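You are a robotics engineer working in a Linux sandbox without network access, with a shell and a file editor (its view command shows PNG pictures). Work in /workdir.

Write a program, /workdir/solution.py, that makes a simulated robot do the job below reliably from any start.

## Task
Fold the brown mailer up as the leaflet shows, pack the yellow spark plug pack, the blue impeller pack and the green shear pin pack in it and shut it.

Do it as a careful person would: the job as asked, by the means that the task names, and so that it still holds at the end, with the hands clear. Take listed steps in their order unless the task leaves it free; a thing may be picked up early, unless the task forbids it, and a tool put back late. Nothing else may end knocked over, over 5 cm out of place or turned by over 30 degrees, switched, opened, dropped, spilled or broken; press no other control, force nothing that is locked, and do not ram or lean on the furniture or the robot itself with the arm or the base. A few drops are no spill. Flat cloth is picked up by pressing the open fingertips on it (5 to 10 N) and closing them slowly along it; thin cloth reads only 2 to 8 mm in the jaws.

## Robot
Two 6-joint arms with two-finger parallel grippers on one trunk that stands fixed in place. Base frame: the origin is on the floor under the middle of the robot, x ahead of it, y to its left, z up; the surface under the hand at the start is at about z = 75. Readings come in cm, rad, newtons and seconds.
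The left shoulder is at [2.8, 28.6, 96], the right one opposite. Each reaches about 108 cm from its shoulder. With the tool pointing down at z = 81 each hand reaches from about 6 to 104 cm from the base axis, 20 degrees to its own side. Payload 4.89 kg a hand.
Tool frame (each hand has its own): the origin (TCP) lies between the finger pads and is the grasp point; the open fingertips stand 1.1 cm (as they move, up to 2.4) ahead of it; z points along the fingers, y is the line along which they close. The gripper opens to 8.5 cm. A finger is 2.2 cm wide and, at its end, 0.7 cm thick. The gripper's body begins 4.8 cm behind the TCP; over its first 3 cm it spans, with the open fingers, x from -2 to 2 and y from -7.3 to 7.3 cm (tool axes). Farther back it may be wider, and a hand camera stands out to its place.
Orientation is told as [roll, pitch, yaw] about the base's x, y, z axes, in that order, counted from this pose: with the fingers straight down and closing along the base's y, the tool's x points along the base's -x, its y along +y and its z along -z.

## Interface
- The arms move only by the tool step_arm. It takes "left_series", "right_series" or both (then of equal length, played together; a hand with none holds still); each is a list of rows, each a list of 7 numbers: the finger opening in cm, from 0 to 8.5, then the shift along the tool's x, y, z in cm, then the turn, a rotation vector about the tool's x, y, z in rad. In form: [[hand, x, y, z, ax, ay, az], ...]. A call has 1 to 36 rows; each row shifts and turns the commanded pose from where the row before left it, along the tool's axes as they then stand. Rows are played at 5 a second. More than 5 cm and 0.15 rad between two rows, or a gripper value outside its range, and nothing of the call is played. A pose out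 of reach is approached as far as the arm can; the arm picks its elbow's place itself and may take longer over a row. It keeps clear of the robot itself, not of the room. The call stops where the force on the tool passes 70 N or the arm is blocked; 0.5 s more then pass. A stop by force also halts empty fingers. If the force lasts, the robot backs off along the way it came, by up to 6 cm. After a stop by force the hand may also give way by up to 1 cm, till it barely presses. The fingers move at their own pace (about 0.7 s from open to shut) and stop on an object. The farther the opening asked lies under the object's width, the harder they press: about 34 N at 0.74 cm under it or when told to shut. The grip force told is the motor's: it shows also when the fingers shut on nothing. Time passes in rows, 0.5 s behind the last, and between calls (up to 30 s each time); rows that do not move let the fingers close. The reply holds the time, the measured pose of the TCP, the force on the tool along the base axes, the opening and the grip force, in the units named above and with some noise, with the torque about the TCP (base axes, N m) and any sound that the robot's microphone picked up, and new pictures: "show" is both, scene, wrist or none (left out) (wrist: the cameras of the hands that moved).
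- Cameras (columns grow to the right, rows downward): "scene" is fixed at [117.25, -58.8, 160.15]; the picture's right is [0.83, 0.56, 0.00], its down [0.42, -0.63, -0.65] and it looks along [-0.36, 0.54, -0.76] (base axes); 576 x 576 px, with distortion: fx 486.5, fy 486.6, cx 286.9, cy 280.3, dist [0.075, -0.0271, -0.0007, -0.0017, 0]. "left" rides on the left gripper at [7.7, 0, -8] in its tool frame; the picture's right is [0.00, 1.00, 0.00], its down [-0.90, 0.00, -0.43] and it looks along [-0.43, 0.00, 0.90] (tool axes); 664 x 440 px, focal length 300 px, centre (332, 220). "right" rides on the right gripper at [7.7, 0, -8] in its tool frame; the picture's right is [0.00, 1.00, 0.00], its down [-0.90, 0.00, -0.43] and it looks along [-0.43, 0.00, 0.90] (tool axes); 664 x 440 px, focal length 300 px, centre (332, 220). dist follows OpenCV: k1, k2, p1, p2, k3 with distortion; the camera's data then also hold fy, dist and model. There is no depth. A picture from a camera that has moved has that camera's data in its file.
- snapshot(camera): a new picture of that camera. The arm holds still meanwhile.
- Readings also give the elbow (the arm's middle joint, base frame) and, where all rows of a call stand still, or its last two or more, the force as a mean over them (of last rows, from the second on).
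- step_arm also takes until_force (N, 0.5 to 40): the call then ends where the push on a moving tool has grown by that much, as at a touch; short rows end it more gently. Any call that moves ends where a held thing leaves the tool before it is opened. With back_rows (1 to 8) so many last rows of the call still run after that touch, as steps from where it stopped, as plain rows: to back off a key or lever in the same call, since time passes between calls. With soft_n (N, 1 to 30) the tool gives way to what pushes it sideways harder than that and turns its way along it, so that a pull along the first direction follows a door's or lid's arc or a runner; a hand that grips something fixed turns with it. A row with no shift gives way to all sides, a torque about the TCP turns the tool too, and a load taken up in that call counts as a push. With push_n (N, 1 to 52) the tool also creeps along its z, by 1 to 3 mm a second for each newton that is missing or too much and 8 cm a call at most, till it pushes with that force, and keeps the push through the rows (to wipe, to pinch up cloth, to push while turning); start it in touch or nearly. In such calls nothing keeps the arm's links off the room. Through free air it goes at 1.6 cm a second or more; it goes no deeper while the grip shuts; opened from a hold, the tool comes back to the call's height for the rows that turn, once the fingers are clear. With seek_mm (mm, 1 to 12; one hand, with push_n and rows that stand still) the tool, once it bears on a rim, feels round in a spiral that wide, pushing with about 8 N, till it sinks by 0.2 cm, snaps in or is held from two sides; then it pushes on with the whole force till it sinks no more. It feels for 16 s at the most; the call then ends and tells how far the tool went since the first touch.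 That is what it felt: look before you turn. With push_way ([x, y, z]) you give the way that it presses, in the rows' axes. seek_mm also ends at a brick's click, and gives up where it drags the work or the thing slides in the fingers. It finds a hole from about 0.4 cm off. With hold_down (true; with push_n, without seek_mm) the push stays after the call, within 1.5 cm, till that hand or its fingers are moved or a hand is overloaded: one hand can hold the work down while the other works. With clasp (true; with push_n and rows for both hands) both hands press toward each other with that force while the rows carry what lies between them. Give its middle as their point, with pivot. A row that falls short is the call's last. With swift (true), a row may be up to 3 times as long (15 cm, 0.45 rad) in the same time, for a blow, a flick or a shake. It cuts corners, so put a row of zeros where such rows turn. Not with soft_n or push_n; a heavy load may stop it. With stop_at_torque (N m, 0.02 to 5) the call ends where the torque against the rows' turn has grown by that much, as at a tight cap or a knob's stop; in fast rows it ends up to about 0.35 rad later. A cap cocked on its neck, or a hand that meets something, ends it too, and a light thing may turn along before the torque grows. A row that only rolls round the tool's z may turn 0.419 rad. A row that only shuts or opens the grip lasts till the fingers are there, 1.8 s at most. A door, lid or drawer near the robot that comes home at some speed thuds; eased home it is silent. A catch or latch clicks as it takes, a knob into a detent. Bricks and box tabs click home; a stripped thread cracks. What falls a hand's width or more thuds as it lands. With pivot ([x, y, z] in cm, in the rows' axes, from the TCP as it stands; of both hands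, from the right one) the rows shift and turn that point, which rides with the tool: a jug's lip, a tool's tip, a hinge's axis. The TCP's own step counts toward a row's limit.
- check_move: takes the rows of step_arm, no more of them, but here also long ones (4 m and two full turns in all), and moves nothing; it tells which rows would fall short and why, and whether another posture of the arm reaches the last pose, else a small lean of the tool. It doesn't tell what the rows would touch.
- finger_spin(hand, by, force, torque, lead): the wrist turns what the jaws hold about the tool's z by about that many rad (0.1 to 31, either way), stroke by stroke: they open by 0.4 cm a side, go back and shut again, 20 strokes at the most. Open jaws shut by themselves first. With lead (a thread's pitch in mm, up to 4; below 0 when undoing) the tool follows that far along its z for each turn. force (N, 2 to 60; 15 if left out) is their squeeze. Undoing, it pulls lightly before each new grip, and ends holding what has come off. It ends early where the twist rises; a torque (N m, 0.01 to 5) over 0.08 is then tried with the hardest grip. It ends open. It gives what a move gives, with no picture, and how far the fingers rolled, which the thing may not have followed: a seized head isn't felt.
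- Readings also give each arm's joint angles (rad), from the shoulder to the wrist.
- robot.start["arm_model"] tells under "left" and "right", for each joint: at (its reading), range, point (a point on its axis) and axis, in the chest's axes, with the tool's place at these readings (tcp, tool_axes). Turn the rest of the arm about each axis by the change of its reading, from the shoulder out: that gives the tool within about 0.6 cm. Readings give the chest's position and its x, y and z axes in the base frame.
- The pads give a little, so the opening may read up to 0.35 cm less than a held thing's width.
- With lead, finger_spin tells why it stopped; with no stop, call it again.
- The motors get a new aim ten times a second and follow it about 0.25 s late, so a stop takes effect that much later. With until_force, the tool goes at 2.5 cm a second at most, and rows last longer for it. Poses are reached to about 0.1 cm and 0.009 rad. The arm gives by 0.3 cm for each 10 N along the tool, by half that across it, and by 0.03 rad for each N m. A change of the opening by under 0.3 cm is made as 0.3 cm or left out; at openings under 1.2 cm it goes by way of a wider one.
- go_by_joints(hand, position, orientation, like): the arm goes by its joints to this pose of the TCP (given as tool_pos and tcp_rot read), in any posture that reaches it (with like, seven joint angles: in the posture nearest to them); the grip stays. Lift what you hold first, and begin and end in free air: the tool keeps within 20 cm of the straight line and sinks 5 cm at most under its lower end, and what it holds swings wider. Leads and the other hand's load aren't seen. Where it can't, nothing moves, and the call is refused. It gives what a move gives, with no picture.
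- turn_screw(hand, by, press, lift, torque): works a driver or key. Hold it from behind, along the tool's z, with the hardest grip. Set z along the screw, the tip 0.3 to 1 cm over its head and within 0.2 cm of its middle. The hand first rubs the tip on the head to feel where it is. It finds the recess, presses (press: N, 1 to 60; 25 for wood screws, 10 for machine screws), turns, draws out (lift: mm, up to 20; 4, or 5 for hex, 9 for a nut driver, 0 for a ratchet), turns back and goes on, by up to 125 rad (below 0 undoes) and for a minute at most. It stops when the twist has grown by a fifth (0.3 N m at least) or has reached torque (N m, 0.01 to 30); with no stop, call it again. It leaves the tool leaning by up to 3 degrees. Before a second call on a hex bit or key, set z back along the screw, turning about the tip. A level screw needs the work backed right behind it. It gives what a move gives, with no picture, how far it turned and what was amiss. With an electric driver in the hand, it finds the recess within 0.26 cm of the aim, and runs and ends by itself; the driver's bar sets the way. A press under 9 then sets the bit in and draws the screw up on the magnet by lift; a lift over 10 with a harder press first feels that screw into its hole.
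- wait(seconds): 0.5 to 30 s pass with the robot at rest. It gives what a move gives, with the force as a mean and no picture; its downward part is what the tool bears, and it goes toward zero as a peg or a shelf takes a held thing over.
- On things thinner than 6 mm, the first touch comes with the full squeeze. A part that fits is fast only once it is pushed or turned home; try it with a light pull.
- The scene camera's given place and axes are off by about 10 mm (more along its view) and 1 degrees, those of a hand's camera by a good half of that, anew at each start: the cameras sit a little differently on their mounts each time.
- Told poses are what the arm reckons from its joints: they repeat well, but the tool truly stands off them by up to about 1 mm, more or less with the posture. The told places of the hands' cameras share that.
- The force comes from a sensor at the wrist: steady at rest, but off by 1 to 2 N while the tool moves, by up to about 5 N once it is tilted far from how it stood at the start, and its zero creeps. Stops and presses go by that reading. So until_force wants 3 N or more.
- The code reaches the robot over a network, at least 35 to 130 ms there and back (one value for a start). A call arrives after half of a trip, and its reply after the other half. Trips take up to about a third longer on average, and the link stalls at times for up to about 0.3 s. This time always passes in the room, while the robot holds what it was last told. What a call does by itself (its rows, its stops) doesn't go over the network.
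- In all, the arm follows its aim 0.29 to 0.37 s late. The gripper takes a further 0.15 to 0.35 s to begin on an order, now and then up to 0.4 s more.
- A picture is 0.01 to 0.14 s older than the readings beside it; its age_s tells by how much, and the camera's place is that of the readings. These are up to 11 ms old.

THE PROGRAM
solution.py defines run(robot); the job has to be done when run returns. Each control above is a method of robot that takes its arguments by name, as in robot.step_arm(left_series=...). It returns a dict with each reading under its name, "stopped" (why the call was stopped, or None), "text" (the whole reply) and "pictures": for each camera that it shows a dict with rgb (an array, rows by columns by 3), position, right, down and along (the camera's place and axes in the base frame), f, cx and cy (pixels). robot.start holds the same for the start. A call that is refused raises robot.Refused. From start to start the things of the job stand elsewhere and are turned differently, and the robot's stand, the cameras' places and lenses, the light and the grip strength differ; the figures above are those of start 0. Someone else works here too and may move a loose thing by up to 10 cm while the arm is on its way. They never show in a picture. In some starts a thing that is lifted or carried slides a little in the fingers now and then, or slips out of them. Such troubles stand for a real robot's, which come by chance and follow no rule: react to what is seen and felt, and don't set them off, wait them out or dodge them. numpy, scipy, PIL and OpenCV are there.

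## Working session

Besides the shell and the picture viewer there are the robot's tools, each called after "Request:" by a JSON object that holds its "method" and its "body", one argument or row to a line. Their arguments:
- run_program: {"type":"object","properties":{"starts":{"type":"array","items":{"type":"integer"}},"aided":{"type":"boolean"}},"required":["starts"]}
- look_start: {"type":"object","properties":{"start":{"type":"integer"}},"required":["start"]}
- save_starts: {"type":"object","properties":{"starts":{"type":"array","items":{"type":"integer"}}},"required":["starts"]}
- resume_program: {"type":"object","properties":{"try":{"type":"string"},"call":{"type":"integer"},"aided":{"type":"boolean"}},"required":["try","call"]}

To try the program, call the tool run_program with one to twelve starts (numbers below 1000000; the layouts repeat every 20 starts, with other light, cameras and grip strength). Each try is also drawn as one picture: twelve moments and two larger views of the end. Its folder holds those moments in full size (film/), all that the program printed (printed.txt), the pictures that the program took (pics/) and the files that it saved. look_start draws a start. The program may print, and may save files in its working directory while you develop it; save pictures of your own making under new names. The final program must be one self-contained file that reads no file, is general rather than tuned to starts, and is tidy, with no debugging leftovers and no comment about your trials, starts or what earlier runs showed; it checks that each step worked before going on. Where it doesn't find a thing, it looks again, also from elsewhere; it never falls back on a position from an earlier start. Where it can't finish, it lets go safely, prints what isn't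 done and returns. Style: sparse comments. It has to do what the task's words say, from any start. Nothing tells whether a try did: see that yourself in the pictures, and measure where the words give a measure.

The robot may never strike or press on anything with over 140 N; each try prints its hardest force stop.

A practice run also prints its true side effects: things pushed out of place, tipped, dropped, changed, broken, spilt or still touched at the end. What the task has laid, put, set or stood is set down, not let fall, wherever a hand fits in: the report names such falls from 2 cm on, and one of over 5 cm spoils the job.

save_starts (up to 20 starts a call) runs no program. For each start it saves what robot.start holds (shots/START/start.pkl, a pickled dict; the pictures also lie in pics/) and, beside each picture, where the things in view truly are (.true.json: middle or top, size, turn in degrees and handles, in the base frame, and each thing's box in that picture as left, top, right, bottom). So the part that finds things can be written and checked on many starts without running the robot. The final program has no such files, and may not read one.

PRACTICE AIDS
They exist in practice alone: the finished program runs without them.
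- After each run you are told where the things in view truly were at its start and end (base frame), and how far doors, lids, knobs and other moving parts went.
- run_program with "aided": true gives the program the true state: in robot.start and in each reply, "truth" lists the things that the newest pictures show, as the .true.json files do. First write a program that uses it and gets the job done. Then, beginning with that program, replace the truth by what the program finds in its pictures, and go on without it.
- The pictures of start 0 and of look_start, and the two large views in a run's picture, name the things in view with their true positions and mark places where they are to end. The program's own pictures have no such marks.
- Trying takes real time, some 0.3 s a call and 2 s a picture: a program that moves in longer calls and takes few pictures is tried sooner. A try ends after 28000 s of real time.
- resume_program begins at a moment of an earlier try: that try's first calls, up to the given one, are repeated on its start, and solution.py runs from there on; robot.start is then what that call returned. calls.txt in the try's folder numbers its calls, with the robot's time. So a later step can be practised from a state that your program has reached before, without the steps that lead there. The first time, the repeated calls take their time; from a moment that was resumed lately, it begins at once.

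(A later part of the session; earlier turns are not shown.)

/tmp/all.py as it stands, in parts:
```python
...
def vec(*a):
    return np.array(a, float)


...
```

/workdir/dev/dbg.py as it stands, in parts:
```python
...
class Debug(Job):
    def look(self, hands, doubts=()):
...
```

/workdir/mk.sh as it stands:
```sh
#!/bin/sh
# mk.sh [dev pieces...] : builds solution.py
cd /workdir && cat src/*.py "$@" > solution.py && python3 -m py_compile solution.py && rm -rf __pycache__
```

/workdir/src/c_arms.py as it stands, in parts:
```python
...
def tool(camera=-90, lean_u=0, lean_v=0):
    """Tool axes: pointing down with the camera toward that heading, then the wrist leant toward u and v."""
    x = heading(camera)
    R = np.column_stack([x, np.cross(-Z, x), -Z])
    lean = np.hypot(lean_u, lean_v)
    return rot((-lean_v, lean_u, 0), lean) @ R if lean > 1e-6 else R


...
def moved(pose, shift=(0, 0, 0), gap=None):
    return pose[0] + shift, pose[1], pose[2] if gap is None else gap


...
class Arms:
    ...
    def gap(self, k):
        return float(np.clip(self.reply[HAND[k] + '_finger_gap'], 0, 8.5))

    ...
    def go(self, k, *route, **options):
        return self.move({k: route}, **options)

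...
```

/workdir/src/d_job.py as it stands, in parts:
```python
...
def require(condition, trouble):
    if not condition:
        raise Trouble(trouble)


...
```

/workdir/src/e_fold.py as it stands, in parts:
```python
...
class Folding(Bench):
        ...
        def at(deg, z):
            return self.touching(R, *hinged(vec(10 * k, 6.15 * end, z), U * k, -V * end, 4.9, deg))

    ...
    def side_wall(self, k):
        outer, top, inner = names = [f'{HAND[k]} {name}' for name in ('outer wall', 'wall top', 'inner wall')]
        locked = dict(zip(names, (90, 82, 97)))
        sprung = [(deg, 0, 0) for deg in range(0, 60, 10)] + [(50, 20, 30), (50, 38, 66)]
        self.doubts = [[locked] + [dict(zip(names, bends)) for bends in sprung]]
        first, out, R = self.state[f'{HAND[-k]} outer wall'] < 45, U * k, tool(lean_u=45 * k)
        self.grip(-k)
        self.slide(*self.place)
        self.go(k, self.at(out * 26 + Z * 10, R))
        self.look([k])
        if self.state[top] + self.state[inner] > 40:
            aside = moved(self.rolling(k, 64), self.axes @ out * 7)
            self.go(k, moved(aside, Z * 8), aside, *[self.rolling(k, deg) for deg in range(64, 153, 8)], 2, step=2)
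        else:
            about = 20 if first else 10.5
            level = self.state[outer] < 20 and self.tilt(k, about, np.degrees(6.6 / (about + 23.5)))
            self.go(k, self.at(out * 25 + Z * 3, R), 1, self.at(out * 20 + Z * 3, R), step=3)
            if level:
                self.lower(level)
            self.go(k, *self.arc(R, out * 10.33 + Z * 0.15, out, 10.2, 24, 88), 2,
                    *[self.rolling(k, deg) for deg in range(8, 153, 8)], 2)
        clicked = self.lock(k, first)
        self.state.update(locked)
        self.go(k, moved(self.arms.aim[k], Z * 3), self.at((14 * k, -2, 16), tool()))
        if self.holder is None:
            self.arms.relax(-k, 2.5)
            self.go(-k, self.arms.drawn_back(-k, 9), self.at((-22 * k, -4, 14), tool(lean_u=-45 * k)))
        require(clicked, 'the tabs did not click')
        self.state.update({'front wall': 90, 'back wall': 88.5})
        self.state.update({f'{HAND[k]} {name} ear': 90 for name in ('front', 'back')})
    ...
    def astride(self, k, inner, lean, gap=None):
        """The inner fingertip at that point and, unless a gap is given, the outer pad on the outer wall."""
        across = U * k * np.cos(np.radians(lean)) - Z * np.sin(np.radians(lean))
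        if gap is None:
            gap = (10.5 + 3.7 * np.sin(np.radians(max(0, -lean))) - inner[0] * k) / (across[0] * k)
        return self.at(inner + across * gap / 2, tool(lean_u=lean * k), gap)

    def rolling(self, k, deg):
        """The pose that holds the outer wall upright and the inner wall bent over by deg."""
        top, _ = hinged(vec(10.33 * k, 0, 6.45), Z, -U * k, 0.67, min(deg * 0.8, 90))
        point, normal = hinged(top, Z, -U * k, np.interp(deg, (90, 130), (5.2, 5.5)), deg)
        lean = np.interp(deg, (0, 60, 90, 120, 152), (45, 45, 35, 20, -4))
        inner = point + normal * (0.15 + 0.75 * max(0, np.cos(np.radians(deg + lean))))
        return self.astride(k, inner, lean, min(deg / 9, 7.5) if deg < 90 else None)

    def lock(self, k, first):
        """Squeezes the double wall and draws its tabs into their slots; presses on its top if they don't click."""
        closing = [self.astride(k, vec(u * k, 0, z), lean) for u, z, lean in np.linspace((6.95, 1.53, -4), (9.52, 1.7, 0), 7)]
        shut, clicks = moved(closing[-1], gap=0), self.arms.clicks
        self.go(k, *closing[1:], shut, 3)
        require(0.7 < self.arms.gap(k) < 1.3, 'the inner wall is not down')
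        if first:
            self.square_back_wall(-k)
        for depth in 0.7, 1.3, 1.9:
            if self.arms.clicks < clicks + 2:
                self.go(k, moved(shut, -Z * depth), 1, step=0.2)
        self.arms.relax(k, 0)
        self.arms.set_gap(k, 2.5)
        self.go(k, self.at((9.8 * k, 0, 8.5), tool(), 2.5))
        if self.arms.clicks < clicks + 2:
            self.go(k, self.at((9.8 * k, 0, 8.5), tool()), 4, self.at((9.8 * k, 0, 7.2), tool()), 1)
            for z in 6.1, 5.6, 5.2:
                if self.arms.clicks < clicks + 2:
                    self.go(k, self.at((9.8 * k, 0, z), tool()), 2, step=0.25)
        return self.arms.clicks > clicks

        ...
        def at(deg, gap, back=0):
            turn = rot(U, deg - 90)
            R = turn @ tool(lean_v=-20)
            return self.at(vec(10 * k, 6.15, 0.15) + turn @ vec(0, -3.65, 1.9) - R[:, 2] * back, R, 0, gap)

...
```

```bash
cd /workdir && cat src/b_see.py; ls runs | tail -5; cat dev/lg.sh dev/res.py; cat dev/mock.py
```

```text
# ---------------------------------------------------------------- the die-cut blank

def die():
    """Panels as (name, parent, point on the crease, direction away from the crease, convex outline)."""
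    def mirrored(half):
        return half + [(-u, v) for u, v in half[::-1]]

    panels = [('base', None, None, None, mirrored([(10.33, -6.15), (10.33, 6.15)])),
              ('front wall', 'base', (0, -6.15), -V, mirrored([(10.0, -6.15), (10.0, -12.42)])),
              ('back wall', 'base', (0, 6.15), V, mirrored([(10.0, 6.15), (10.0, 12.44)])),
              ('lid', 'back wall', (0, 12.44), V, mirrored([(9.2, 12.44), (9.2, 24.42)])),
              ('tuck flap', 'lid', (0, 24.42), V,
               mirrored([(8.7, 24.42), (8.7, 27.9), (8.45, 28.95), (7.75, 29.72), (6.7, 30.02)]))]
    ear = [(10.0, 6.35), (15.55, 6.35), (15.55, 10.6), (13.1, 11.97), (10.0, 12.2)]
    wing = [(9.2, 12.62), (11.7, 13.8), (13.7, 16.3), (14.5, 17.9), (14.5, 21.85), (9.2, 23.65)]
    for k, side in HAND.items():
        for name, parent, crease, outline in [
                ('front ear', 'front wall', 10.0, [(u, -v) for u, v in ear]),
                ('back ear', 'back wall', 10.0, ear),
                ('lid wing', 'lid', 9.2, wing),
                ('outer wall', 'base', 10.33, [(10.33, -6.25), (16.63, -6.25), (16.63, 6.25), (10.33, 6.25)]),
                ('wall top', side + ' outer wall', 16.63, [(16.63, -5.8), (17.3, -5.8), (17.3, 5.8), (16.63, 5.8)]),
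                ('inner wall', side + ' wall top', 17.3, [(17.3, -5.78), (23.3, -5.5), (23.3, 5.5), (17.3, 5.78)])]:
            panels.append((f'{side} {name}', parent, (k * crease, 0), k * U, [(k * u, v) for u, v in outline]))
    return panels


class Shape:
    """Convex prisms; each has corners, points on its top, and samples along its edges with the edges' directions."""

    def __init__(self, prisms, spacing, coarse):
        self.corners, self.inner, self.samples, self.tangents = [], [], [], []
        for outline, low, high in prisms:
            faces = [np.array([(u, v, z) for u, v in outline], float) for z in (low, high)]
            edges = [(a, b) for face in faces for a, b in zip(face, np.roll(face, 1, 0))]
            if high - low > 1:
                edges += list(zip(*faces))
            points, ways = [], []
            for a, b in edges:
                n = max(1, int(np.linalg.norm(b - a) / spacing))
                points += [a + (b - a) * (i + 0.5) / n for i in range(n)]
                ways += [unit(b - a)] * n
            us, vs = (np.linspace(a, b, 2 * int((b - a) / coarse) + 3)[1::2]
                      for a, b in zip(np.min(outline, 0), np.max(outline, 0)))
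            self.inner.append(np.array([(u, v, high) for u in us for v in vs
                                        if cv2.pointPolygonTest(np.float32(outline), (u, v), False) > 0]))
            self.corners.append(np.vstack(faces))
            self.samples.append(np.array(points))
            self.tangents.append(np.array(ways))

    def posed(self, parts, state):
        return [points @ R.T + origin for points, (R, origin) in zip(parts, self.frames(state))]


class Mailer(Shape):
    PANELS = die()
    HINGES = [panel[0] for panel in PANELS[1:]]

    def __init__(self):
        super().__init__([(panel[4], -CARD / 2, CARD / 2) for panel in self.PANELS], 0.6, 3.5)

    def frames(self, state):
        frames = {}
        for name, parent, crease, out, _ in self.PANELS:
            if parent is None:
                frames[name] = (rot(Z, state['yaw']) @ rot(-V, state['roll']),
                                vec(state['x'], state['y'], TABLE + CARD / 2 + state['z']))
            else:
                R, origin = frames[parent]
                turn, point = rot((out[1], -out[0], 0), state[name]), vec(*crease, 0)
                frames[name] = R @ turn, origin + R @ (point - turn @ point)
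        return list(frames.values())

    @staticmethod
    def contrast(view):
        return view.red - view.blue - 0.12, view.card, view.table, view.card - np.float32(2) * view.table


class Pack(Shape):
    def __init__(self, name, length, width, height, colour):
        self.name, self.length, self.width, self.height, self.colour = name, length, width, height, colour
        outline = [(a * length / 2, b * width / 2) for a, b in ((1, 1), (-1, 1), (-1, -1), (1, -1))]
        super().__init__([(outline, 0, height)], 0.4, 0.9)

    @staticmethod
    def frames(state):
        return [(rot(Z, state['yaw']), vec(state['x'], state['y'], TABLE + state['z']))]

    def contrast(self, view):
        coloured = morph(self.colour(view.red, view.blue) & (view.light > 22), cv2.MORPH_OPEN, 2)
        body = morph(coloured, cv2.MORPH_CLOSE, 11)
        band = view.light < 0.62 * cv2.morphologyEx(view.light, cv2.MORPH_CLOSE, np.ones((13, 13), np.uint8))
        ground = morph((view.card | view.table) & ~band, cv2.MORPH_OPEN, 3) & ~body
        tone = cv2.GaussianBlur(0.5 - ground.astype(np.float32), (0, 0), 1.0)
        return tone, morph(body, cv2.MORPH_DILATE, 25) & ~ground, ground, body - np.float32(1) * ground


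MAILER = Mailer()
GREEN = Pack('green shear pin pack', 7.0, 4.2, 2.0, lambda red, blue: (red < -0.3) & (blue < -0.15))
YELLOW = Pack('yellow spark plug pack', 9.0, 2.6, 2.4, lambda red, blue: (red > 0) & (blue < -0.65 - 1.5 * red))
BLUE = Pack('blue impeller pack', 5.6, 5.4, 2.6, lambda red, blue: (red < -0.35) & (blue > 0.3))


# ---------------------------------------------------------------- pictures

HALO = 0.6  # pixels by which blur widens a bright outline


def morph(mask, operation, size):
    return cv2.morphologyEx(mask.view(np.uint8), operation, np.ones((size, size), np.uint8)) > 0


def sample(image, pixels, smooth=False):
    if image.dtype == bool:
        image = image.view(np.uint8)
    pixels = pixels.astype(np.float32).reshape(len(pixels), -1, 2)
    return cv2.remap(image, pixels, None, cv2.INTER_LINEAR if smooth else cv2.INTER_NEAREST)


class View:
    """A picture, its colours balanced on the table top and sorted into card and table.

    mount corrects the camera's told place and axes; a state may add to it under the keys (camera, 0..5).
    """

    def __init__(self, camera, picture, mount):
        self.camera, self.lens, self.mount, self.contrasts = camera, picture, mount, {}
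        self.axes = np.array([picture['right'], picture['down'], picture['along']], float)
        self.position = np.array(picture['position'], float)
        rgb = cv2.GaussianBlur(picture['rgb'].astype(np.float32), (0, 0), 0.7) + 3
        self.size = rgb.shape[:2]
        red, blue = np.log(rgb[..., 0] / rgb[..., 1]), np.log(rgb[..., 2] / rgb[..., 1])
        top = (abs(red + 0.25) < 0.16) & (abs(blue - 0.05) < 0.14) & (rgb[..., 1] > 70)
        if top.mean() > 0.02:
            rgb *= np.exp([-0.22 - np.median(red[top]), 0, 0.06 - np.median(blue[top])]).astype(np.float32)
        self.red, self.blue = np.log(rgb[..., 0] / rgb[..., 1]), np.log(rgb[..., 2] / rgb[..., 1])
        self.light = rgb[..., 1]
        self.table = (abs(self.red + 0.24) < 0.17) & (abs(self.blue - 0.07) < 0.15) & (self.light > 25)
        self.card = ((self.red > 0.1) & (self.red < 0.75) & (self.blue < -0.15) & (self.blue > -0.5 - 1.2 * self.red)
                     & (rgb[..., 0] - rgb[..., 2] > 16))

    def contrast(self, shape):
        """Images of: a tone that is positive on the shape, its inside, its background, and the likeness to it."""
        if shape not in self.contrasts:
            self.contrasts[shape] = shape.contrast(self)
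        return self.contrasts[shape]

    def project(self, points, state):
        mount, lens = self.mount + [state.get((self.camera, i), 0.0) for i in range(6)], self.lens
        p = (points - self.position) @ (Rotation.from_rotvec(np.radians(mount[3:])).as_matrix() @ self.axes).T
        p += mount[:3]
        depth = np.maximum(p[..., 2], 1.0)
        x, y = p[..., 0] / depth, p[..., 1] / depth
        if lens.get('dist') is not None:
            k1, k2, p1, p2, k3 = lens['dist']
            r2 = np.minimum(x * x + y * y, 1.0)
            radial = 1 + r2 * (k1 + r2 * (k2 + r2 * k3))
            x, y = (x * radial + 2 * p1 * x * y + p2 * (r2 + 2 * x * x),
                    y * radial + p1 * (r2 + 2 * y * y) + 2 * p2 * x * y)
        return np.stack([lens['cx'] + lens['f'] * x, lens['cy'] + lens.get('fy', lens['f']) * y], -1) - 0.5

    def silhouette(self, shape, state, scale=1):
        mask = np.zeros((self.size[0] * scale, self.size[1] * scale), np.uint8)
        for corners in shape.posed(shape.corners, state):
            pixels = np.clip((self.project(corners, state) + 0.5) * scale - 0.5, -4000, 4000)
            cv2.fillConvexPoly(mask, cv2.convexHull(np.round(pixels * 16).astype(np.int32)), 1, shift=4)
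        return mask


def outline_offsets(view, shape, state, reach):
    """The samples on the shape's silhouette, their outward normals, and how far out the seen outline lies."""
    points = np.vstack(shape.posed(shape.samples, state))
    pixels = view.project(points, state)
    ahead = [p + 0.1 * t for p, t in zip(shape.samples, shape.tangents)]
    along = view.project(np.vstack(shape.posed(ahead, state)), state) - pixels
    normals = along[:, ::-1] * (1, -1) / (np.linalg.norm(along, axis=1, keepdims=True) + 1e-9)
    mask = view.silhouette(shape, state, 3)
    probes = pixels[:, None] + normals[:, None] * vec(-4, -2, -0.7, 0.7, 2, 4)[:, None]
    covered = sample(mask, (probes + 0.5) * 3 - 0.5) > 0
    flip = covered[:, 3]
    normals[flip], covered[flip] = -normals[flip], covered[flip, ::-1]
    framed = np.all((pixels > 4) & (pixels < np.array(view.size[::-1]) - 5), 1)
    index = np.flatnonzero(framed & covered[:, 1] & covered[:, 2] & ~covered[:, 3:].any(1)
                           & ((points - view.position) @ view.axes[2] > 5))
    if not len(index):
        return index, normals[index], np.zeros(0), np.zeros(0, bool)
    steps = np.arange(-reach - 3, reach + 5.0)
    probes = pixels[index, None] + normals[index, None] * steps[:, None]
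    tone, inner, outer, _ = view.contrast(shape)
    tone, inner, outer = sample(tone, probes, True), sample(inner, probes) > 0, sample(outer, probes) > 0
    a, b = tone[:, 3:-4], tone[:, 4:-3]
    crossing = (a > 0) & (b <= 0) & (inner[:, 1:-6] | inner[:, :-7]) & (outer[:, 6:-1] | outer[:, 7:])
    offsets = np.where(crossing, steps[3:-4] + a / np.maximum(a - b, 1e-6) - HALO, np.inf)
    offsets = offsets[np.arange(len(index)), abs(offsets).argmin(1)]
    # where the outside is seen just inside the outline, or the outline is found, the sample tells something
    telling = np.isfinite(offsets) | outer[:, reach]
    return index, normals[index], offsets, telling


def fit(views, shape, state, spread, reaches=(24, 16, 10, 6, 4, 3, 3)):
    """Moves the entries of state that spread names till the shape's outline lies on the pictures.

    Returns the new state, and the count and share of outline samples that agree with it.
    """
    names, state = list(spread), dict(state)
    prior, sigma = np.array([state.get(n, 0.0) for n in names]), np.array([spread[n] for n in names], float)
    values = prior.copy()
    for reach in reaches:
        state.update(zip(names, values))
        H, g, agree, told = np.diag(sigma ** -2), (prior - values) / sigma ** 2, 0, 0
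        points = np.vstack(shape.posed(shape.samples, state))
        trials = [{**state, n: state[n] + 0.02} for n in names]
        moved = [points if isinstance(n, tuple) else np.vstack(shape.posed(shape.samples, t))
                 for n, t in zip(names, trials)]
        for view in views:
            index, normals, offsets, telling = outline_offsets(view, shape, state, reach)
            agree, told = agree + np.sum(abs(offsets) < 2), told + telling.sum()
            found = np.isfinite(offsets)
            if found.sum() < 3:
                continue
            index, normals, offsets = index[found], normals[found], offsets[found]
            here = view.project(points[index], state)
            J = np.stack([np.sum((view.project(p[index], t) - here) * normals, 1) / 0.02
                          for p, t in zip(moved, trials)], 1)
            noise = max(1.0, reach / 3)
            weights = 1 / (1 + (offsets / noise) ** 2) / noise ** 2 / max(1.0, len(index) / 50)
            H += J.T @ (J * weights[:, None])
            g += J.T @ (weights * offsets)
        values = values + np.linalg.solve(H, g)
    state.update(zip(names, values))
    return state, agree, agree / max(told, 1)


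def search(views, shape, state, reach, step, yaws):
    """For each yaw the place within reach that lays the shape best on its colour; the best of them first."""
    local = np.vstack(shape.posed(shape.inner, {**state, 'x': 0, 'y': 0, 'yaw': 0}))
    shifts = np.arange(-reach, reach + step / 2, step)
    places = np.array([(state['x'] + a, state['y'] + b, 0) for a in shifts for b in shifts])
    found = []
    for yaw in yaws:
        points = places[:, None] + local @ rot(Z, yaw).T
        scores = sum(sample(view.contrast(shape)[3], view.project(points, state)).mean(1) for view in views)
        x, y, _ = places[scores >= scores.max() - 0.02].mean(0) if reach < 6 else places[scores.argmax()]
        found.append((scores.max(), {**state, 'x': x, 'y': y, 'yaw': yaw}))
    return [state for _, state in sorted(found, key=lambda entry: -entry[0])]


def find(views, shape, state, reach, step, yaws, spread):
    """Searches coarsely, then finely, and fits; returns the best result of fit."""
    results = []
    for rough in search(views, shape, state, reach, step, yaws)[:4]:
        close = search(views, shape, rough, 1.5 * step, step / 4, rough['yaw'] + np.arange(-6, 7, 3))[0]
        results.append(fit(views, shape, close, spread))
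    return max(results, key=lambda result: result[1] * result[2])


def choose(views, state, options):
    """The mailer's state with that option whose silhouette covers most card and least table.

    What the pictures cannot tell apart is settled by the nearness to the given state.
    """
    def score(option):
        trial = {**state, **option}
        covered = sum(int(np.sum(view.card[mask])) - int(np.sum(view.table[mask]))
                      for view in views for mask in [view.silhouette(MAILER, trial) > 0])
        return covered - 2 * sum(abs(value - state[name]) for name, value in option.items())

    return {**state, **max(options, key=score)}
042_start3
043_start3
044_start3
045_start3
046_start3
#!/bin/sh
# lg.sh run first last
sed -n "$2,$3p" /workdir/runs/$1*/log.txt | grep -v 'look>look' | sed -E 's/\[ +/[/g; s/ +/ /g; s/\. / /g; s/ \]/]/g; s/front_wall|back_wall>|side_wall/~/; s/g0.00//g; s/F\[-?[01] -?[01] -?[01]\]//g' | cut -c1-${4:-230}
import sys,pickle,base64,glob
d=glob.glob(f'/workdir/runs/{sys.argv[1]}*')[0]; b=pickle.load(open(d+'/belief.pkl','rb'))[0][int(sys.argv[2])]
open('/workdir/dev/opt.py','w').write(f"RESUME = {base64.b64encode(pickle.dumps(b))!r}\n"+''.join(a+'\n' for a in sys.argv[3:])); print(d,'call',b['n'])
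"""Offline stand-in: kinematics with joint limits, painted pictures of the belief."""
import sys, pickle, json, traceback, inspect
src=''.join(open(f'src/{n}').read() for n in sorted(__import__('os').listdir('src')))
exec(compile(src,'all.py','exec')); open('/tmp/all.py','w').write(src)
np.set_printoptions(precision=2, suppress=True, linewidth=200)
exec('def true_pose'+open('dev/vt.py').read().split('def true_pose')[1].split('def mounts')[0])
M=MAILER
def flat(x,y,yaw): return dict(x=x,y=y,yaw=yaw,z=0,roll=0,**{h:0.0 for h in M.HINGES})
class Kin:
    def __init__(s,m):
        i=[0,1,3,4,5,6]; s.at=np.array(m['at'])[i]; s.rng=np.array(m['range'])[i]; s.P=np.array(m['point'])[i]+(0,0,96); s.A=np.array(m['axis'])[i]
        s.p=np.array(m['tcp'])+(0,0,96); s.R=np.array(m['tool_axes']).T; s.q=s.at.copy()
    def fk(s,q):
        R=np.eye(3); t=np.zeros(3); P=[];A=[]
        for p,a,d in zip(s.P,s.A,q-s.at):
            P.append(R@p+t); A.append(R@a); T=cv2.Rodrigues(unit(a)*d)[0]; t=t+R@(p-T@p); R=R@T
        return R@s.p+t,R@s.R,np.array(P),np.array(A)
    def ik(s,p,R):
        for _ in range(12):
            a,B,P,A=s.fk(s.q); e=np.r_[(p-a)/30,Rotation.from_matrix(R@B.T).as_rotvec()]
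            if abs(e).max()<1e-4: break
            J=np.vstack([np.cross(A,a-P).T/30,A.T]); s.q=np.clip(s.q+np.clip(np.linalg.solve(J.T@J+1e-4*np.eye(6),J.T@e),-.3,.3),s.rng[:,0],s.rng[:,1])
        return np.linalg.norm(e[:3])*30,np.min(np.minimum(s.q-s.rng[:,0],s.rng[:,1]-s.q)),np.linalg.svd(J if _ else np.eye(6))[1][-1]
def where():
    return '>'.join(f.function+':'+str(f.lineno) for f in inspect.stack(0)[::-1] if f.filename=='all.py' and f.function not in('run','attempt','go','move'))
class Mock:
    class Refused(Exception): pass
    def __init__(s,n,verbose=False):
        s.start,th=start(n); s.true=true_pose(th); s.kin={h:Kin(s.start['arm_model'][h]) for h in HAND.values()}; s.t=0; s.verbose=verbose
        s.pose={h:[np.array(s.start[h+'_tool_pos']),Rotation.from_euler('xyz',s.start[h+'_tcp_rot']).as_matrix()@np.diag([-1.,1,-1]),8.5] for h in s.kin}
        s.packs={p:dict(x=t['centre'][0],y=t['centre'][1],z=BOARD,yaw=t['yaw']) for p in SLOTS for t in th if t['name']==p.name}
        b=[t for t in th if 'board' in t['name'] or 'tray' in t['name']]; s.board=Pack('b',15,26,.9,None); s.bs=dict(x=b[0]['centre'][0],y=b[0]['centre'][1],z=0,yaw=b[0]['yaw']) if b else dict(x=84,y=14,z=0,yaw=90)
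        s.prised=False; s.held=None; s.log=[]; s.calls=0; s.shots=0; s.warned=set()
    def reply(s,text=''):
        r={'stopped':None,'text':text,'time':s.t}; w=where()
        for h,(p,R,g) in s.pose.items():
            tip=p+R[:,2]*tip_length(g); F=np.zeros(3)
            if 'press' in w and tip[2]-1.1*abs(R[2,0])<75.35: F[2]=30*(75.35-tip[2]+1.1*abs(R[2,0]))
            if 'prise' in w: F=s.job.axes@V*-24*max(0,s.job.local(tip)[1]+13.52)*(abs(s.job.local(tip)[1]+13)<2); s.prised=True
            if g<0.1 and any(k in w for k in('clasp','wings','tuck_flap','square_back')): g=0.32
            if g<0.1 and ('lock' in w and 'square' not in w): g=0.93
            if g<0.1 and s.job.holder and HAND[s.job.holder]==h: g=0.32
            if h=='right':
                if s.held and g>s.held.width:
                    s.packs[s.held].update(z=CARD); s.held=None
                for pk,st in s.packs.items():
                    if not s.held and 1<g<pk.width and np.linalg.norm(tip-vec(st['x'],st['y'],TABLE+st['z']+.6))<1: s.held=pk
                if s.held:
                    g=s.held.width-0.1; s.packs[s.held]=dict(x=tip[0],y=tip[1],z=tip[2]-TABLE-.6,yaw=np.degrees(np.arctan2(R[1,0],R[0,0])))
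            r.update({h+'_tool_pos':p,h+'_tcp_rot':Rotation.from_matrix(R@np.diag([-1.,1,-1])).as_euler('xyz'),h+'_contact_force':F,h+'_finger_gap':g})
        if 'lock' in w and 'square' not in w and s.pose['left'][0][2]+s.pose['right'][0][2]<999 and '0.3' in s.last: r['text']+='heard: click, click'
        return r
    def step_arm(s,**k):
        s.calls+=1; s.last='0.3' if 'lock' in where() and len(list(k.values())[0])<8 and s.job.arms.gap(1)+s.job.arms.gap(-1)>0.9 else ''
        n=0; w=where(); paths={}
        for h in s.kin:
            rs=k.get(h+'_series')
            if rs is None: continue
            json.dumps(rs); n=len(rs); assert 1<=n<=36; paths[h]=[]
            for r in rs:
                assert np.linalg.norm(r[1:4])<=5 and np.linalg.norm(r[4:])<=0.15 and 0<=r[0]<=8.5,r
                p,R,_=s.pose[h]; s.pose[h]=[p+R@r[1:4],R@Rotation.from_rotvec(r[4:]).as_matrix(),r[0]]; paths[h].append(s.pose[h])
                q0=s.kin[h].q.copy(); e,m,sv=s.kin[h].ik(*s.pose[h][:2]); dq=abs(s.kin[h].q-q0).max()
                if (e>0.05 or m<0.04 or dq>0.42) and (w.split(':')[0],h) not in s.warned:
                    s.warned.add((w.split(':')[0],h)); print(f'   !! {w} {h} err {e:.2f} margin {m:.2f} dq {dq:.2f} q {s.kin[h].q} p {s.pose[h][0]}')
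        s.t+=0.2*n+0.7; s.log.append((w,paths,dict(s.job.state),{h:(list(s.pose[h]),s.kin[h].q.copy()) for h in s.kin}))
        if s.verbose: print(f'{s.calls} t={s.t:.0f} {w} n={n}',*[f'{h[0]} {s.kin[h].q}' for h in paths])
        return s.reply()
    def check_move(s,**k):
        import copy
        for h in s.kin:
            kin=copy.deepcopy(s.kin[h]); a=s.pose[h]
            for r in k.get(h+'_series') or []:
                b=(a[0]+a[1]@r[1:4],a[1]@Rotation.from_rotvec(r[4:]).as_matrix(),0)
                for c in trace(a,[b],4,.14):
                    e,m,_=kin.ik(*c[:2])
                    if e>.05 or m<.2: return {'text':h+' hand would fall short'}
                a=b
        return {'text':'fine'}
    def wait(s,seconds): s.t+=seconds+0.2; return s.reply()
    def snapshot(s,camera):
        s.shots+=1
        if camera=='scene': return {'pictures':{camera:s.start['pictures']['scene']}}
        p,R,_=s.pose[camera]; w=where()
        pic=dict(position=p+R@(7.7,0,-8),right=R@(0,1,0),down=R@unit((-.9,0,-.43)),along=R@unit((-.43,0,.9)),f=300,cx=332,cy=220,rgb=np.zeros((440,664,3),np.uint8))
        pic['rgb'][:]=(125,160,170); v=View(camera,pic,np.zeros(6)); st=dict(s.true if 'survey' in w else s.job.state)
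        if s.prised and st['front wall']<9: st['front wall']=16
        if 'tilt' in w:
            f=[f for f in inspect.stack(0) if f.function=='tilt'][0].frame.f_locals; st.update(f['options'][-1])
        if s.job.free is not None and 'survey' not in w: s.job.arms.mounts[camera][:]=0
        pic['rgb'][v.silhouette(s.board,s.bs)>0]=(205,170,120)
        pic['rgb'][v.silhouette(MAILER,st)>0]=(200,160,115)
        for pk,c in ((GREEN,(50,150,70)),(YELLOW,(230,190,30)),(BLUE,(50,100,190))):
            if (vec(s.packs[pk]['x'],s.packs[pk]['y'],TABLE)-v.position)@v.axes[2]>5: pic['rgb'][v.silhouette(pk,s.packs[pk])>0]=c
        return {'pictures':{camera:pic}}
def play(n,verbose=False):
    r=Mock(n,verbose); job=r.job=Job(r); job.survey(); print(n,'start',np.array([job.state[k] for k in('x','y','yaw')]))
    for name,step in job.steps():
        if 'pack' in name: r.packs.update({p:dict(st,x=job.point((u,.35,0))[0],y=job.point((u,.35,0))[1]) for p,u in ((GREEN,-5.7),(YELLOW,6.5)) for st in [r.packs[p]] if st['z']==CARD})
        try: step()
        except Trouble as t: print('   TROUBLE',name,t,[f'{f.name}:{f.lineno}' for f in traceback.extract_tb(t.__traceback__)][1:])
        if verbose or len(sys.argv)==2 or name.endswith(('ready','back wall')): print(f'{name} t={r.t:.0f} calls={r.calls} shots={r.shots}',np.array([job.state[k] for k in('x','y','yaw')]))
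    job.withdraw()
    pickle.dump(r.log,open(f'/tmp/mock{n}.pkl','wb'))
    return r
if __name__=='__main__':
    for n in sys.argv[1:]:
        if n!='-v': play(int(n),'-v' in sys.argv)
```

```bash
cd /workdir && cut -c1-230 runs/046*/log.txt | sed -n 1,140p
```

```text
== 4 rolling the left side wall after call 141 t=276
142 277s side_wall>slide R[ 4.72 -5.89 3.34]F[0 0 0]g0.28 | front=90 back=83 RfrontE=90 RbackE=86 LfrontE=85 LbackE=83 x=50.2 y=17.9 yaw=-89.4 
143 280s side_wall L[-25.95 -0.22  8.7 ]F[1 0 0]g0.00 | 
144 281s side_wall>look>look L[-25.99 -0.23  8.64]F[0 0 1]g0.00 | 
   look 145   [(156, 0.96)] {'LfrontE': 5.0, 'x': 0.06, 'y': -0.05, 'yaw': 0.3}
146 283s side_wall>tilt R[ 5.2 -6.29 5.65]F[ 0 1 -1]g0.28 | front=85 Router=5 Rtop=2 x=50.1 y=17.7 
148 284s side_wall R[ 5.42 -6.35 5.48]F[ 5 -1 -2]g0.32 L[-20.11  0.1  3.02]F[-5 1 2]g0.00 | Router=2 Louter=6 Ltop=10 Linner=10 x=50.0 y=17.2 
149 286s side_wall>lower R[ 4.53 -6.2  3.43]F[3 1 2]g0.32 | front=90 Louter=21 Linner=8 x=50.3 y=17.8 
150 294s side_wall L[-8.84 0.04 1.83]F[ 0 -2 1]g3.92 | LfrontE=90 LbackE=89 Louter=88 Ltop=74 Linner=78 x=50.2 
151 297s side_wall>lock L[-10.  -0.05  1.64]F[1 0 0]g0.91 | Louter=90 Ltop=69 Linner=111 y=17.9 
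152 298s side_wall>lock>square_back_wall>release>set_gap R[ 4.56 -6.25 3.44]F[0 0 0]g3.46 | 
153 300s side_wall>lock>square_back_wall>release R[ 6.97 -6.23 9.94]F[ 0 0 -1]g3.46 | 
154 303s side_wall>lock>square_back_wall R[9.93 1.6 7.34]F[0 0 0]g3.01 | 
155 304s side_wall>lock>square_back_wall R[9.94 2.65 2.48]F[0 0 1]g3.01 | 
156 306s side_wall>lock>square_back_wall>set_gap R[9.95 2.66 2.43]F[0 0 0]g0.28 | RbackE=90 
157 309s side_wall>lock>square_back_wall R[9.89 2.45 1.93]F[ 2 -4 16]g0.32 | 
158 310s side_wall>lock R[9.89 2.45 1.93]F[ 1 -3 16]g0.32 L[-10.02 -0.06  1.63]F[-1 -5 18]g0.91 | 
159 312s side_wall>lock R[9.89 2.46 1.93]F[ 1 -2 15]g0.32 L[-10.04  0.03  1.33]F[-1 -7 25]g0.91 | 
160 313s side_wall>lock R[9.9 2.46 1.93]F[ 1 -2 15]g0.32 L[-10.01  0.13  0.76]F[ 1 -4 26]g0.91 | back=91 Ltop=72 Linner=108 
161 314s side_wall>lock>relax R[9.89 2.46 1.93]F[ 2 -3 15]g0.32 L[-10.01  0.12  0.75]F[ 0 -1 2]g0.91 | 
162 316s side_wall>lock>set_gap R[9.88 2.47 1.93]F[ 2 -3 16]g0.32 L[-9.99 0.1  0.73]F[ 1 -1 1]g2.55 | 
163 318s side_wall>lock R[9.88 2.47 1.92]F[ 1 -3 16]g0.32 L[-9.82 0.05 8.48]F[0 0 0]g2.55 | 
164 320s side_wall>lock R[9.87 2.48 1.92]F[ 1 -3 16]g0.32 L[-9.79 0.01 7.24]F[ 0 -1 0]g0.00 | 
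165 322s side_wall>lock R[9.88 2.48 1.93]F[ 1 -2 16]g0.28 L[-9.76 0.05 6.62]F[ 0 -3 13]g0.00 | Ltop=79 Linner=100 
166 324s side_wall>lock R[9.88 2.49 1.93]F[ 1 -2 15]g0.28 L[-9.76 0.05 6.59]F[-1 -6 24]g0.00 | Ltop=81 Linner=98  heard: click, click
167 325s side_wall R[9.87 2.5 1.92]F[ 2 -3 16]g0.32 L[-14.04 -2.  16.02]F[ 0 -1 0]g0.00 | front=88 
168 327s side_wall>relax R[9.81 2.44 1.89]F[-1 -1 0]g2.48 | RbackE=86 
169 330s side_wall R[21.92 -4.04 14.01]F[0 1 0]g0.00 | 
170 330s side_wall>look>look L[-14.01 -1.95 15.99]F[ 0 -1 0]g0.00 | 
   look 171   [(80, 0.99), (80, 0.99), (80, 0.99)] {'x': 0.05, 'y': -0.09, 'yaw': -0.2}
== 5 rolling the right side wall after call 171 t=330
172 334s side_wall>grip L[-16.05 -6.2  13.95]F[-1 -1 0]g3.99 | 
173 335s side_wall>grip>look>look L[-16.04 -6.18 13.96]F[ 0 -1 0]g3.99 | 
   look 174   [(122, 0.92)] {'x': -0.03, 'y': -0.14, 'yaw': -0.1}
175 336s side_wall>grip L[-6.82 -6.22 10. ]F[ 0 -1 1]g3.99 | 
176 338s side_wall>grip>clasp L[-4.56 -6.09 3.06]F[ 0 -1 1]g3.99 | 
177 340s side_wall>grip>clasp>set_gap L[-4.5 -6.07 2.92]F[-1 0 1]g0.28 | front=89 
178 341s side_wall>slide L[-4.47 -6.06 2.92]F[ 0 -2 2]g0.28 | y=18.1 
179 342s side_wall R[25.96 -0.05 10. ]F[0 1 0]g0.00 | 
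180 342s side_wall>look>look R[25.95 -0.06 10. ]F[0 0 0]g0.00 | 
   look 181   [(146, 0.93)] {'x': 0.04, 'y': 0.37, 'yaw': -0.7}
182 345s side_wall>tilt L[-4.67 -6.35 4.09]F[0 0 0]g0.28 | x=49.9 y=18.3 
184 347s side_wall R[20.01 0.05 3.07]F[6 1 1]g0.00 L[-4.85 -6.39 4. ]F[-5 -2 -2]g0.32 | Router=7 Rtop=12 Rinner=12 y=19.0 
185 348s side_wall>lower L[-3.98 -6.28 2.93]F[-2 -1 2]g0.32 | Router=22 Rtop=10 Rinner=9 y=18.2 
186 355s side_wall R[8.92 0.15 3.06]F[11 2 10]g7.59 L[-4.17 -6.3  2.9 ]F[-9 -3 0]g0.32 | RbackE=90 Router=90 Rtop=99 Rinner=37 x=50.1 y=18.5 
187 363s side_wall>lock R[ 9.78 -0.04 2.77]F[-2 0 4]g7.46 | Rinner=43 y=18.1 yaw=-90.6 
TROUBLE the inner wall is not down
188 365s withdraw>relax R[ 9.56 -0.  3.79]F[ 1 -2 20]g7.84 | Router=88 Rtop=96 Rinner=33 
189 368s withdraw R[ 9.7 -0.1 20.85]F[0 0 0]g8.50 | Rinner=22 
190 369s withdraw>relax L[-3.95 -6.26 2.93]F[ 0 -1 0]g2.27 | 
191 372s withdraw L[-6.79 -6.31 19.7 ]F[ 0 -1 -1]g2.27 | RbackE=88 Router=51 Rtop=58 y=18.2 
192 376s withdraw R[25.86 -4.13 19.95]F[0 1 0]g0.00 L[-26.1  -3.93 19.95]F[ 0 -1 -1]g0.00 | 
193 376s look>look R[25.86 -4.13 19.95]F[0 0 0]g0.00 L[-26.1  -3.93 19.99]F[ 0 -1 -1]g0.00 | 
   look 195 BAD  [(142, 0.62), (189, 0.94), (190, 0.93)] {'Rtop': -20.5, 'Rinner': 43.1, 'x': 0.13, 'y': -0.02, 'yaw': -0.2}
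196 380s side_wall>grip L[-16.09 -6.28 13.97]F[-1 -1 0]g3.99 | 
197 381s side_wall>grip>look>look L[-16.08 -6.3  13.97]F[-1 -1 0]g3.99 | 
   look 198   [(162, 0.96)] {'x': 0.01, 'y': -0.11, 'yaw': 0.0}
199 382s side_wall>grip L[-6.86 -6.35 10. ]F[0 0 1]g3.99 | 
200 384s side_wall>grip>clasp L[-4.61 -6.16 2.99]F[-1 0 1]g3.99 | 
201 386s side_wall>grip>clasp>set_gap L[-4.56 -6.15 2.84]F[0 0 1]g0.28 | 
202 387s side_wall>slide L[-4.48 -6.2  2.87]F[ 0 -1 0]g0.28 | x=49.9 y=18.1 
203 388s side_wall R[25.9 -0.04 9.99]F[0 1 1]g0.00 | 
204 389s side_wall>look>look R[25.91 -0.04 9.98]F[0 1 0]g0.00 | 
   look 205 BAD  [(81, 0.99)] {'Louter': 4.6, 'x': 0.12, 'y': 0.52, 'yaw': -0.1}
206 396s side_wall R[8.71 0.01 1.78]F[0 0 2]g3.92 | RbackE=90 Router=90 Rtop=99 Rinner=50 
207 399s side_wall>lock R[ 9.73 -0.04 1.79]F[-4 -1 3]g1.85 | Rtop=78 Rinner=91 y=18.0 
TROUBLE the inner wall is not down
end {'front': 90.0, 'back': 90.8, 'lid': 0.1, 'flap': -0.0, 'RfrontE': 89.5, 'RbackE': 89.5, 'Rwing': 1.0, 'Router': 89.1, 'Rtop': 78.3, 'Rinner': 91.1, 'LfrontE': 89.6, 'LbackE': 89.6, 'Lwing': 0.9, 'Louter': 89.6, 'Ltop': 80.8, 
```

```bash
cd /workdir && python3 - <<'E'
import re
p='src/e_fold.py'; s=open(p).read()
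def rep(a,b):
    global s
    assert s.count(a)==1,(a,s.count(a)); s=s.replace(a,b)
rep("[(50, 20, 30), (50, 38, 66)]","[(50, 20, 30), (50, 45, 40), (50, 58, 22), (50, 38, 66)]")
rep("""        self.go(k, self.at(out * 26 + Z * 10, R))
        self.look([k])
        if self.state[top] + self.state[inner] > 40:
            aside = moved(self.rolling(k, 64), self.axes @ out * 7)
            self.go(k, moved(aside, Z * 8), aside, *[self.rolling(k, deg) for deg in range(64, 153, 8)], 2, step=2)
        else:
""","""        self.go(k, self.at((16 * k, -2, 18), tool()))
        self.look([k])
        if self.state[top] + self.state[inner] > 40:
            aside = moved(self.rolling(k, 64), self.axes @ out * 7)
            self.go(k, moved(aside, Z * 8), aside, *[self.rolling(k, deg) for deg in range(64, 89, 8)], step=2)
        else:
            self.go(k, self.at(out * 26 + Z * 12, R))
""")
rep("""self.go(k, self.at(out * 25 + Z * 3, R), 1, self.at(out * 20 + Z * 3, R), step=3)""",
    """self.go(k, self.at(out * 25.5 + Z * 2.3, R), 1, self.at(out * 20.6 + Z * 2.3, R), step=3)""")
rep("""10.2, 24, 88), 2,
                    *[self.rolling(k, deg) for deg in range(8, 153, 8)], 2)
""","""10.2, 24, 88), 1)
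            self.state.update(zip(names, (85, 6, 5)))
            self.look([k], [[{outer: 0}, {outer: 85}]])
            require(self.state[outer] > 60, 'the side flap did not come up')
            self.go(k, *[self.rolling(k, deg) for deg in range(8, 89, 8)])
        self.go(k, *[self.rolling(k, deg) for deg in range(92, 153, 4)], 1)
""")
rep("np.interp(deg, (90, 130), (5.2, 5.5))","np.interp(deg, (90, 130, 152), (5.0, 4.9, 5.4))")
rep("(45, 45, 35, 20, -4))","(45, 45, 35, 20, -8))")
rep("""        closing = [self.astride(k, vec(u * k, 0, z), lean) for u, z, lean in np.linspace((6.95, 1.53, -4), (9.52, 1.7, 0), 7)]
        shut, clicks = moved(closing[-1], gap=0), self.arms.clicks
        self.go(k, *closing[1:], shut, 3)
        require(0.7 < self.arms.gap(k) < 1.3, 'the inner wall is not down')
""","""        closing = [self.astride(k, vec(u * k, 0, 1.6), -8) for u in np.linspace(7.4, 9.2, 5)]
        tight, shut = (self.at((u * k, 0, 1.65), tool(lean_u=lean * k), 0.9, 0) for u, lean in ((9.85, -8), (10, 0)))
        clicks = self.arms.clicks
        for first_row in 0, 4, 4:
            self.go(k, *closing[first_row:], 1, tight, 3, shut, 2, turn=0.05)
            if self.arms.gap(k) < 1.3:
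                break
        require(0.7 < self.arms.gap(k) < 1.3, 'the inner wall is not down')
""")
open(p,'w').write(s)
E
python3 dev/mock.py 3 2>&1 | tail -20; python3 dev/res.py 045 4; ./mk.sh dev/dbg.py dev/opt.py
```

```text
3 start [ 52.92  18.66 -89.41]
raising the front wall t=56 calls=23 shots=11 [ 52.92  18.62 -89.35]
raising the back wall t=125 calls=51 shots=17 [ 52.02  17.99 -90.01]
folding the right ears in t=168 calls=64 shots=20 [ 51.99  17.99 -90.02]
folding the left ears in t=215 calls=79 shots=22 [ 52.    18.01 -90.02]
rolling the left side wall t=264 calls=106 shots=26 [ 51.97  18.   -90.06]
rolling the right side wall t=303 calls=129 shots=31 [ 51.99  18.   -90.07]
packing the green shear pin pack t=340 calls=147 shots=37 [ 52.01  18.   -90.06]
packing the yellow spark plug pack t=370 calls=161 shots=41 [ 52.01  18.02 -90.04]
packing the blue impeller pack t=396 calls=174 shots=45 [ 52.04  18.01 -90.  ]
setting the box ready t=414 calls=185 shots=48 [  62.01   16.   -106.01]
bending the wings t=440 calls=195 shots=52 [  61.98   16.   -106.  ]
bending the tuck flap t=463 calls=202 shots=54 [  61.98   16.03 -106.  ]
shutting the lid t=490 calls=210 shots=56 [  61.96   16.04 -106.02]
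/workdir/runs/045_start3 call 141
```

Request:
{"method": "resume_program", "body": {
  "try": "045_start3",
  "call": 141,
  "aided": true
}}

```text
start 3: the program ran to its end; ended at 475 s after 123 calls; force stops 0; side effects: spares pins pack is still touched; picture: runs/047_start3/film.png
truly, at the start (base frame, cm): brown mailer middle [52.9, 18.7, 75.1], turned -90.0 degrees; yellow spark plug pack middle [45.0, -23.7, 77.1], turned 94.0 degrees; brown mailer inside top [53.3, 18.7, 75.3], turned -90.0 degrees; blue impeller pack middle [51.9, -23.2, 77.2], turned 94.0 degrees; green shear pin pack middle [59.9, -22.6, 76.9], turned 94.0 degrees; brown mailer back wall middle [62.2, 18.7, 75.1], turned to -0.0 degrees (shut 90.0, open 0.0); brown mailer right outer wall middle [53.0, 5.2, 75.1], turned to 0.0 degrees (shut 90.0, open 0.0); brown mailer front wall middle [43.6, 18.6, 75.1], turned to 0.0 degrees (shut 90.0, open 0.0); brown mailer right back ear middle [62.2, 6.0, 75.1], turned to 0.0 degrees (shut 90.0, open 0.0); brown mailer right wall top middle [53.0, 1.7, 75.1], turned to 0.0 degrees (shut 90.0, open 0.0); brown mailer right front ear middle [43.8, 5.9, 75.1], turned to -0.0 degrees (shut 90.0, open 0.0); brown mailer left outer wall middle [52.8, 32.2, 75.1], turned to 0.0 degrees (shut 90.0, open 0.0); brown mailer right inner wall middle [53.1, -1.7, 75.1], turned to 0.0 degrees (shut 90.0, open 0.0); brown mailer lid middle [71.4, 18.8, 75.1], turned to 0.0 degrees (shut 90.0, open 0.0); brown mailer left back ear middle [62.0, 31.5, 75.1], turned to 0.0 degrees (shut 90.0, open 0.0); spares board middle [53.4, -23.1, 75.4], turned 94.0 degrees
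truly, at the end (base frame, cm): brown mailer middle [50.0, 18.1, 75.1], turned -90.0 degrees; brown mailer inside top [50.4, 18.1, 75.3], turned -90.0 degrees; green shear pin pack middle [47.8, 1.2, 76.0], turned 0.0 degrees; brown mailer right outer wall middle [49.9, 7.7, 78.3], turned to 89.6 degrees (shut 90.0, open 0.0); brown mailer right wall top middle [49.9, 8.0, 81.5], turned to 80.5 degrees (shut 90.0, open 0.0); brown mailer right inner wall middle [49.9, 8.4, 78.5], turned to 98.8 degrees (shut 90.0, open 0.0); brown mailer right lid wing middle [55.9, 6.5, 87.5], turned to 0.8 degrees (shut 90.0, open 0.0); brown mailer front wall middle [43.8, 18.1, 78.3], turned to 90.0 degrees (shut 90.0, open 0.0); brown mailer left lid wing middle [55.9, 29.6, 87.5], turned to 0.9 degrees (shut 90.0, open 0.0); brown mailer back wall middle [56.1, 18.0, 78.3], turned to 90.7 degrees (shut 90.0, open 0.0); brown mailer lid middle [55.9, 18.0, 87.4], turned to 0.3 degrees (shut 90.0, open 0.0); brown mailer left wall top middle [50.0, 28.1, 81.5], turned to 80.3 degrees (shut 90.0, open 0.0); spares board middle [53.4, -23.1, 75.4], turned 94.0 degrees; brown mailer left outer wall middle [50.0, 28.4, 78.3], turned to 89.6 degrees (shut 90.0, open 0.0); brown mailer left inner wall middle [50.0, 27.7, 78.5], turned to 98.9 degrees (shut 90.0, open 0.0); brown mailer tuck flap middle [55.8, 18.0, 96.2], turned to -0.0 degrees (shut 90.0, open 0.0)
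truly, parts that move: brown mailer back wall turns from 90 (shut) to 0 (open) degrees: -0 at the start, -0 to 91.3 on the way, 90.7 at the end; brown mailer right outer wall turns from 90 (shut) to 0 (open) degrees: 0 at the start, 0 to 90.5 on the way, 89.6 at the end; brown mailer front wall turns from 90 (shut) to 0 (open) degrees: 0 at the start, 0 to 90.1 on the way, 90 at the end; brown mailer right back ear turns from 90 (shut) to 0 (open) degrees: 0 at the start, 0 to 91.3 on the way, 89.6 at the end; brown mailer right wall top turns from 90 (shut) to 0 (open) degrees: 0 at the start, 0 to 99.1 on the way, 80.5 at the end; brown mailer right front ear turns from 90 (shut) to 0 (open) degrees: -0 at the start, -0 to 91.7 on the way, 89.6 at the end; brown mailer left outer wall turns from 90 (shut) to 0 (open) degrees: 0 at the start, 0 to 90.4 on the way, 89.6 at the end; brown mailer right inner wall turns from 90 (shut) to 0 (open) degrees: 0 at the start, 0 to 109 on the way, 98.8 at the end
== 4 rolling the left side wall after call 141 t=276
== 5 rolling the right side wall after call 176 t=335
TROUBLE the inner wall is not down
   look 207 BAD  [(146, 0.98), (196, 0.97), (191, 0.97)] {'Rtop': -11.0, 'Rinner': 18.5, 'x': 0.09, 'y': 0.02, 'yaw': -0.3}
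== 6 packing the green shear pin pack after call 229 t=425
TROUBLE stopped in row 20 (right hand): the held thing left the tool; the commanded pose is now the measured one
TROUBLE a finger landed on something
end {'front': 90.0, 'back': 90.7, 'lid': 0.3, 'flap': -0.0, 'RfrontE': 89.6, 'RbackE': 89.6, 'Rwing': 0.8, 'Router': 89.6, 'Rtop': 80.5, 'Rinner': 98.8, 'LfrontE': 89.6, 'LbackE': 89.6, 'Lwing': 0.9, 'Louter': 89.6, 'Ltop': 80.3, 'Linner': 98.9, 'x': np.float64(50.0), 'y': np.float64(18.1), 'yaw': np.float64(-90.0)}
```

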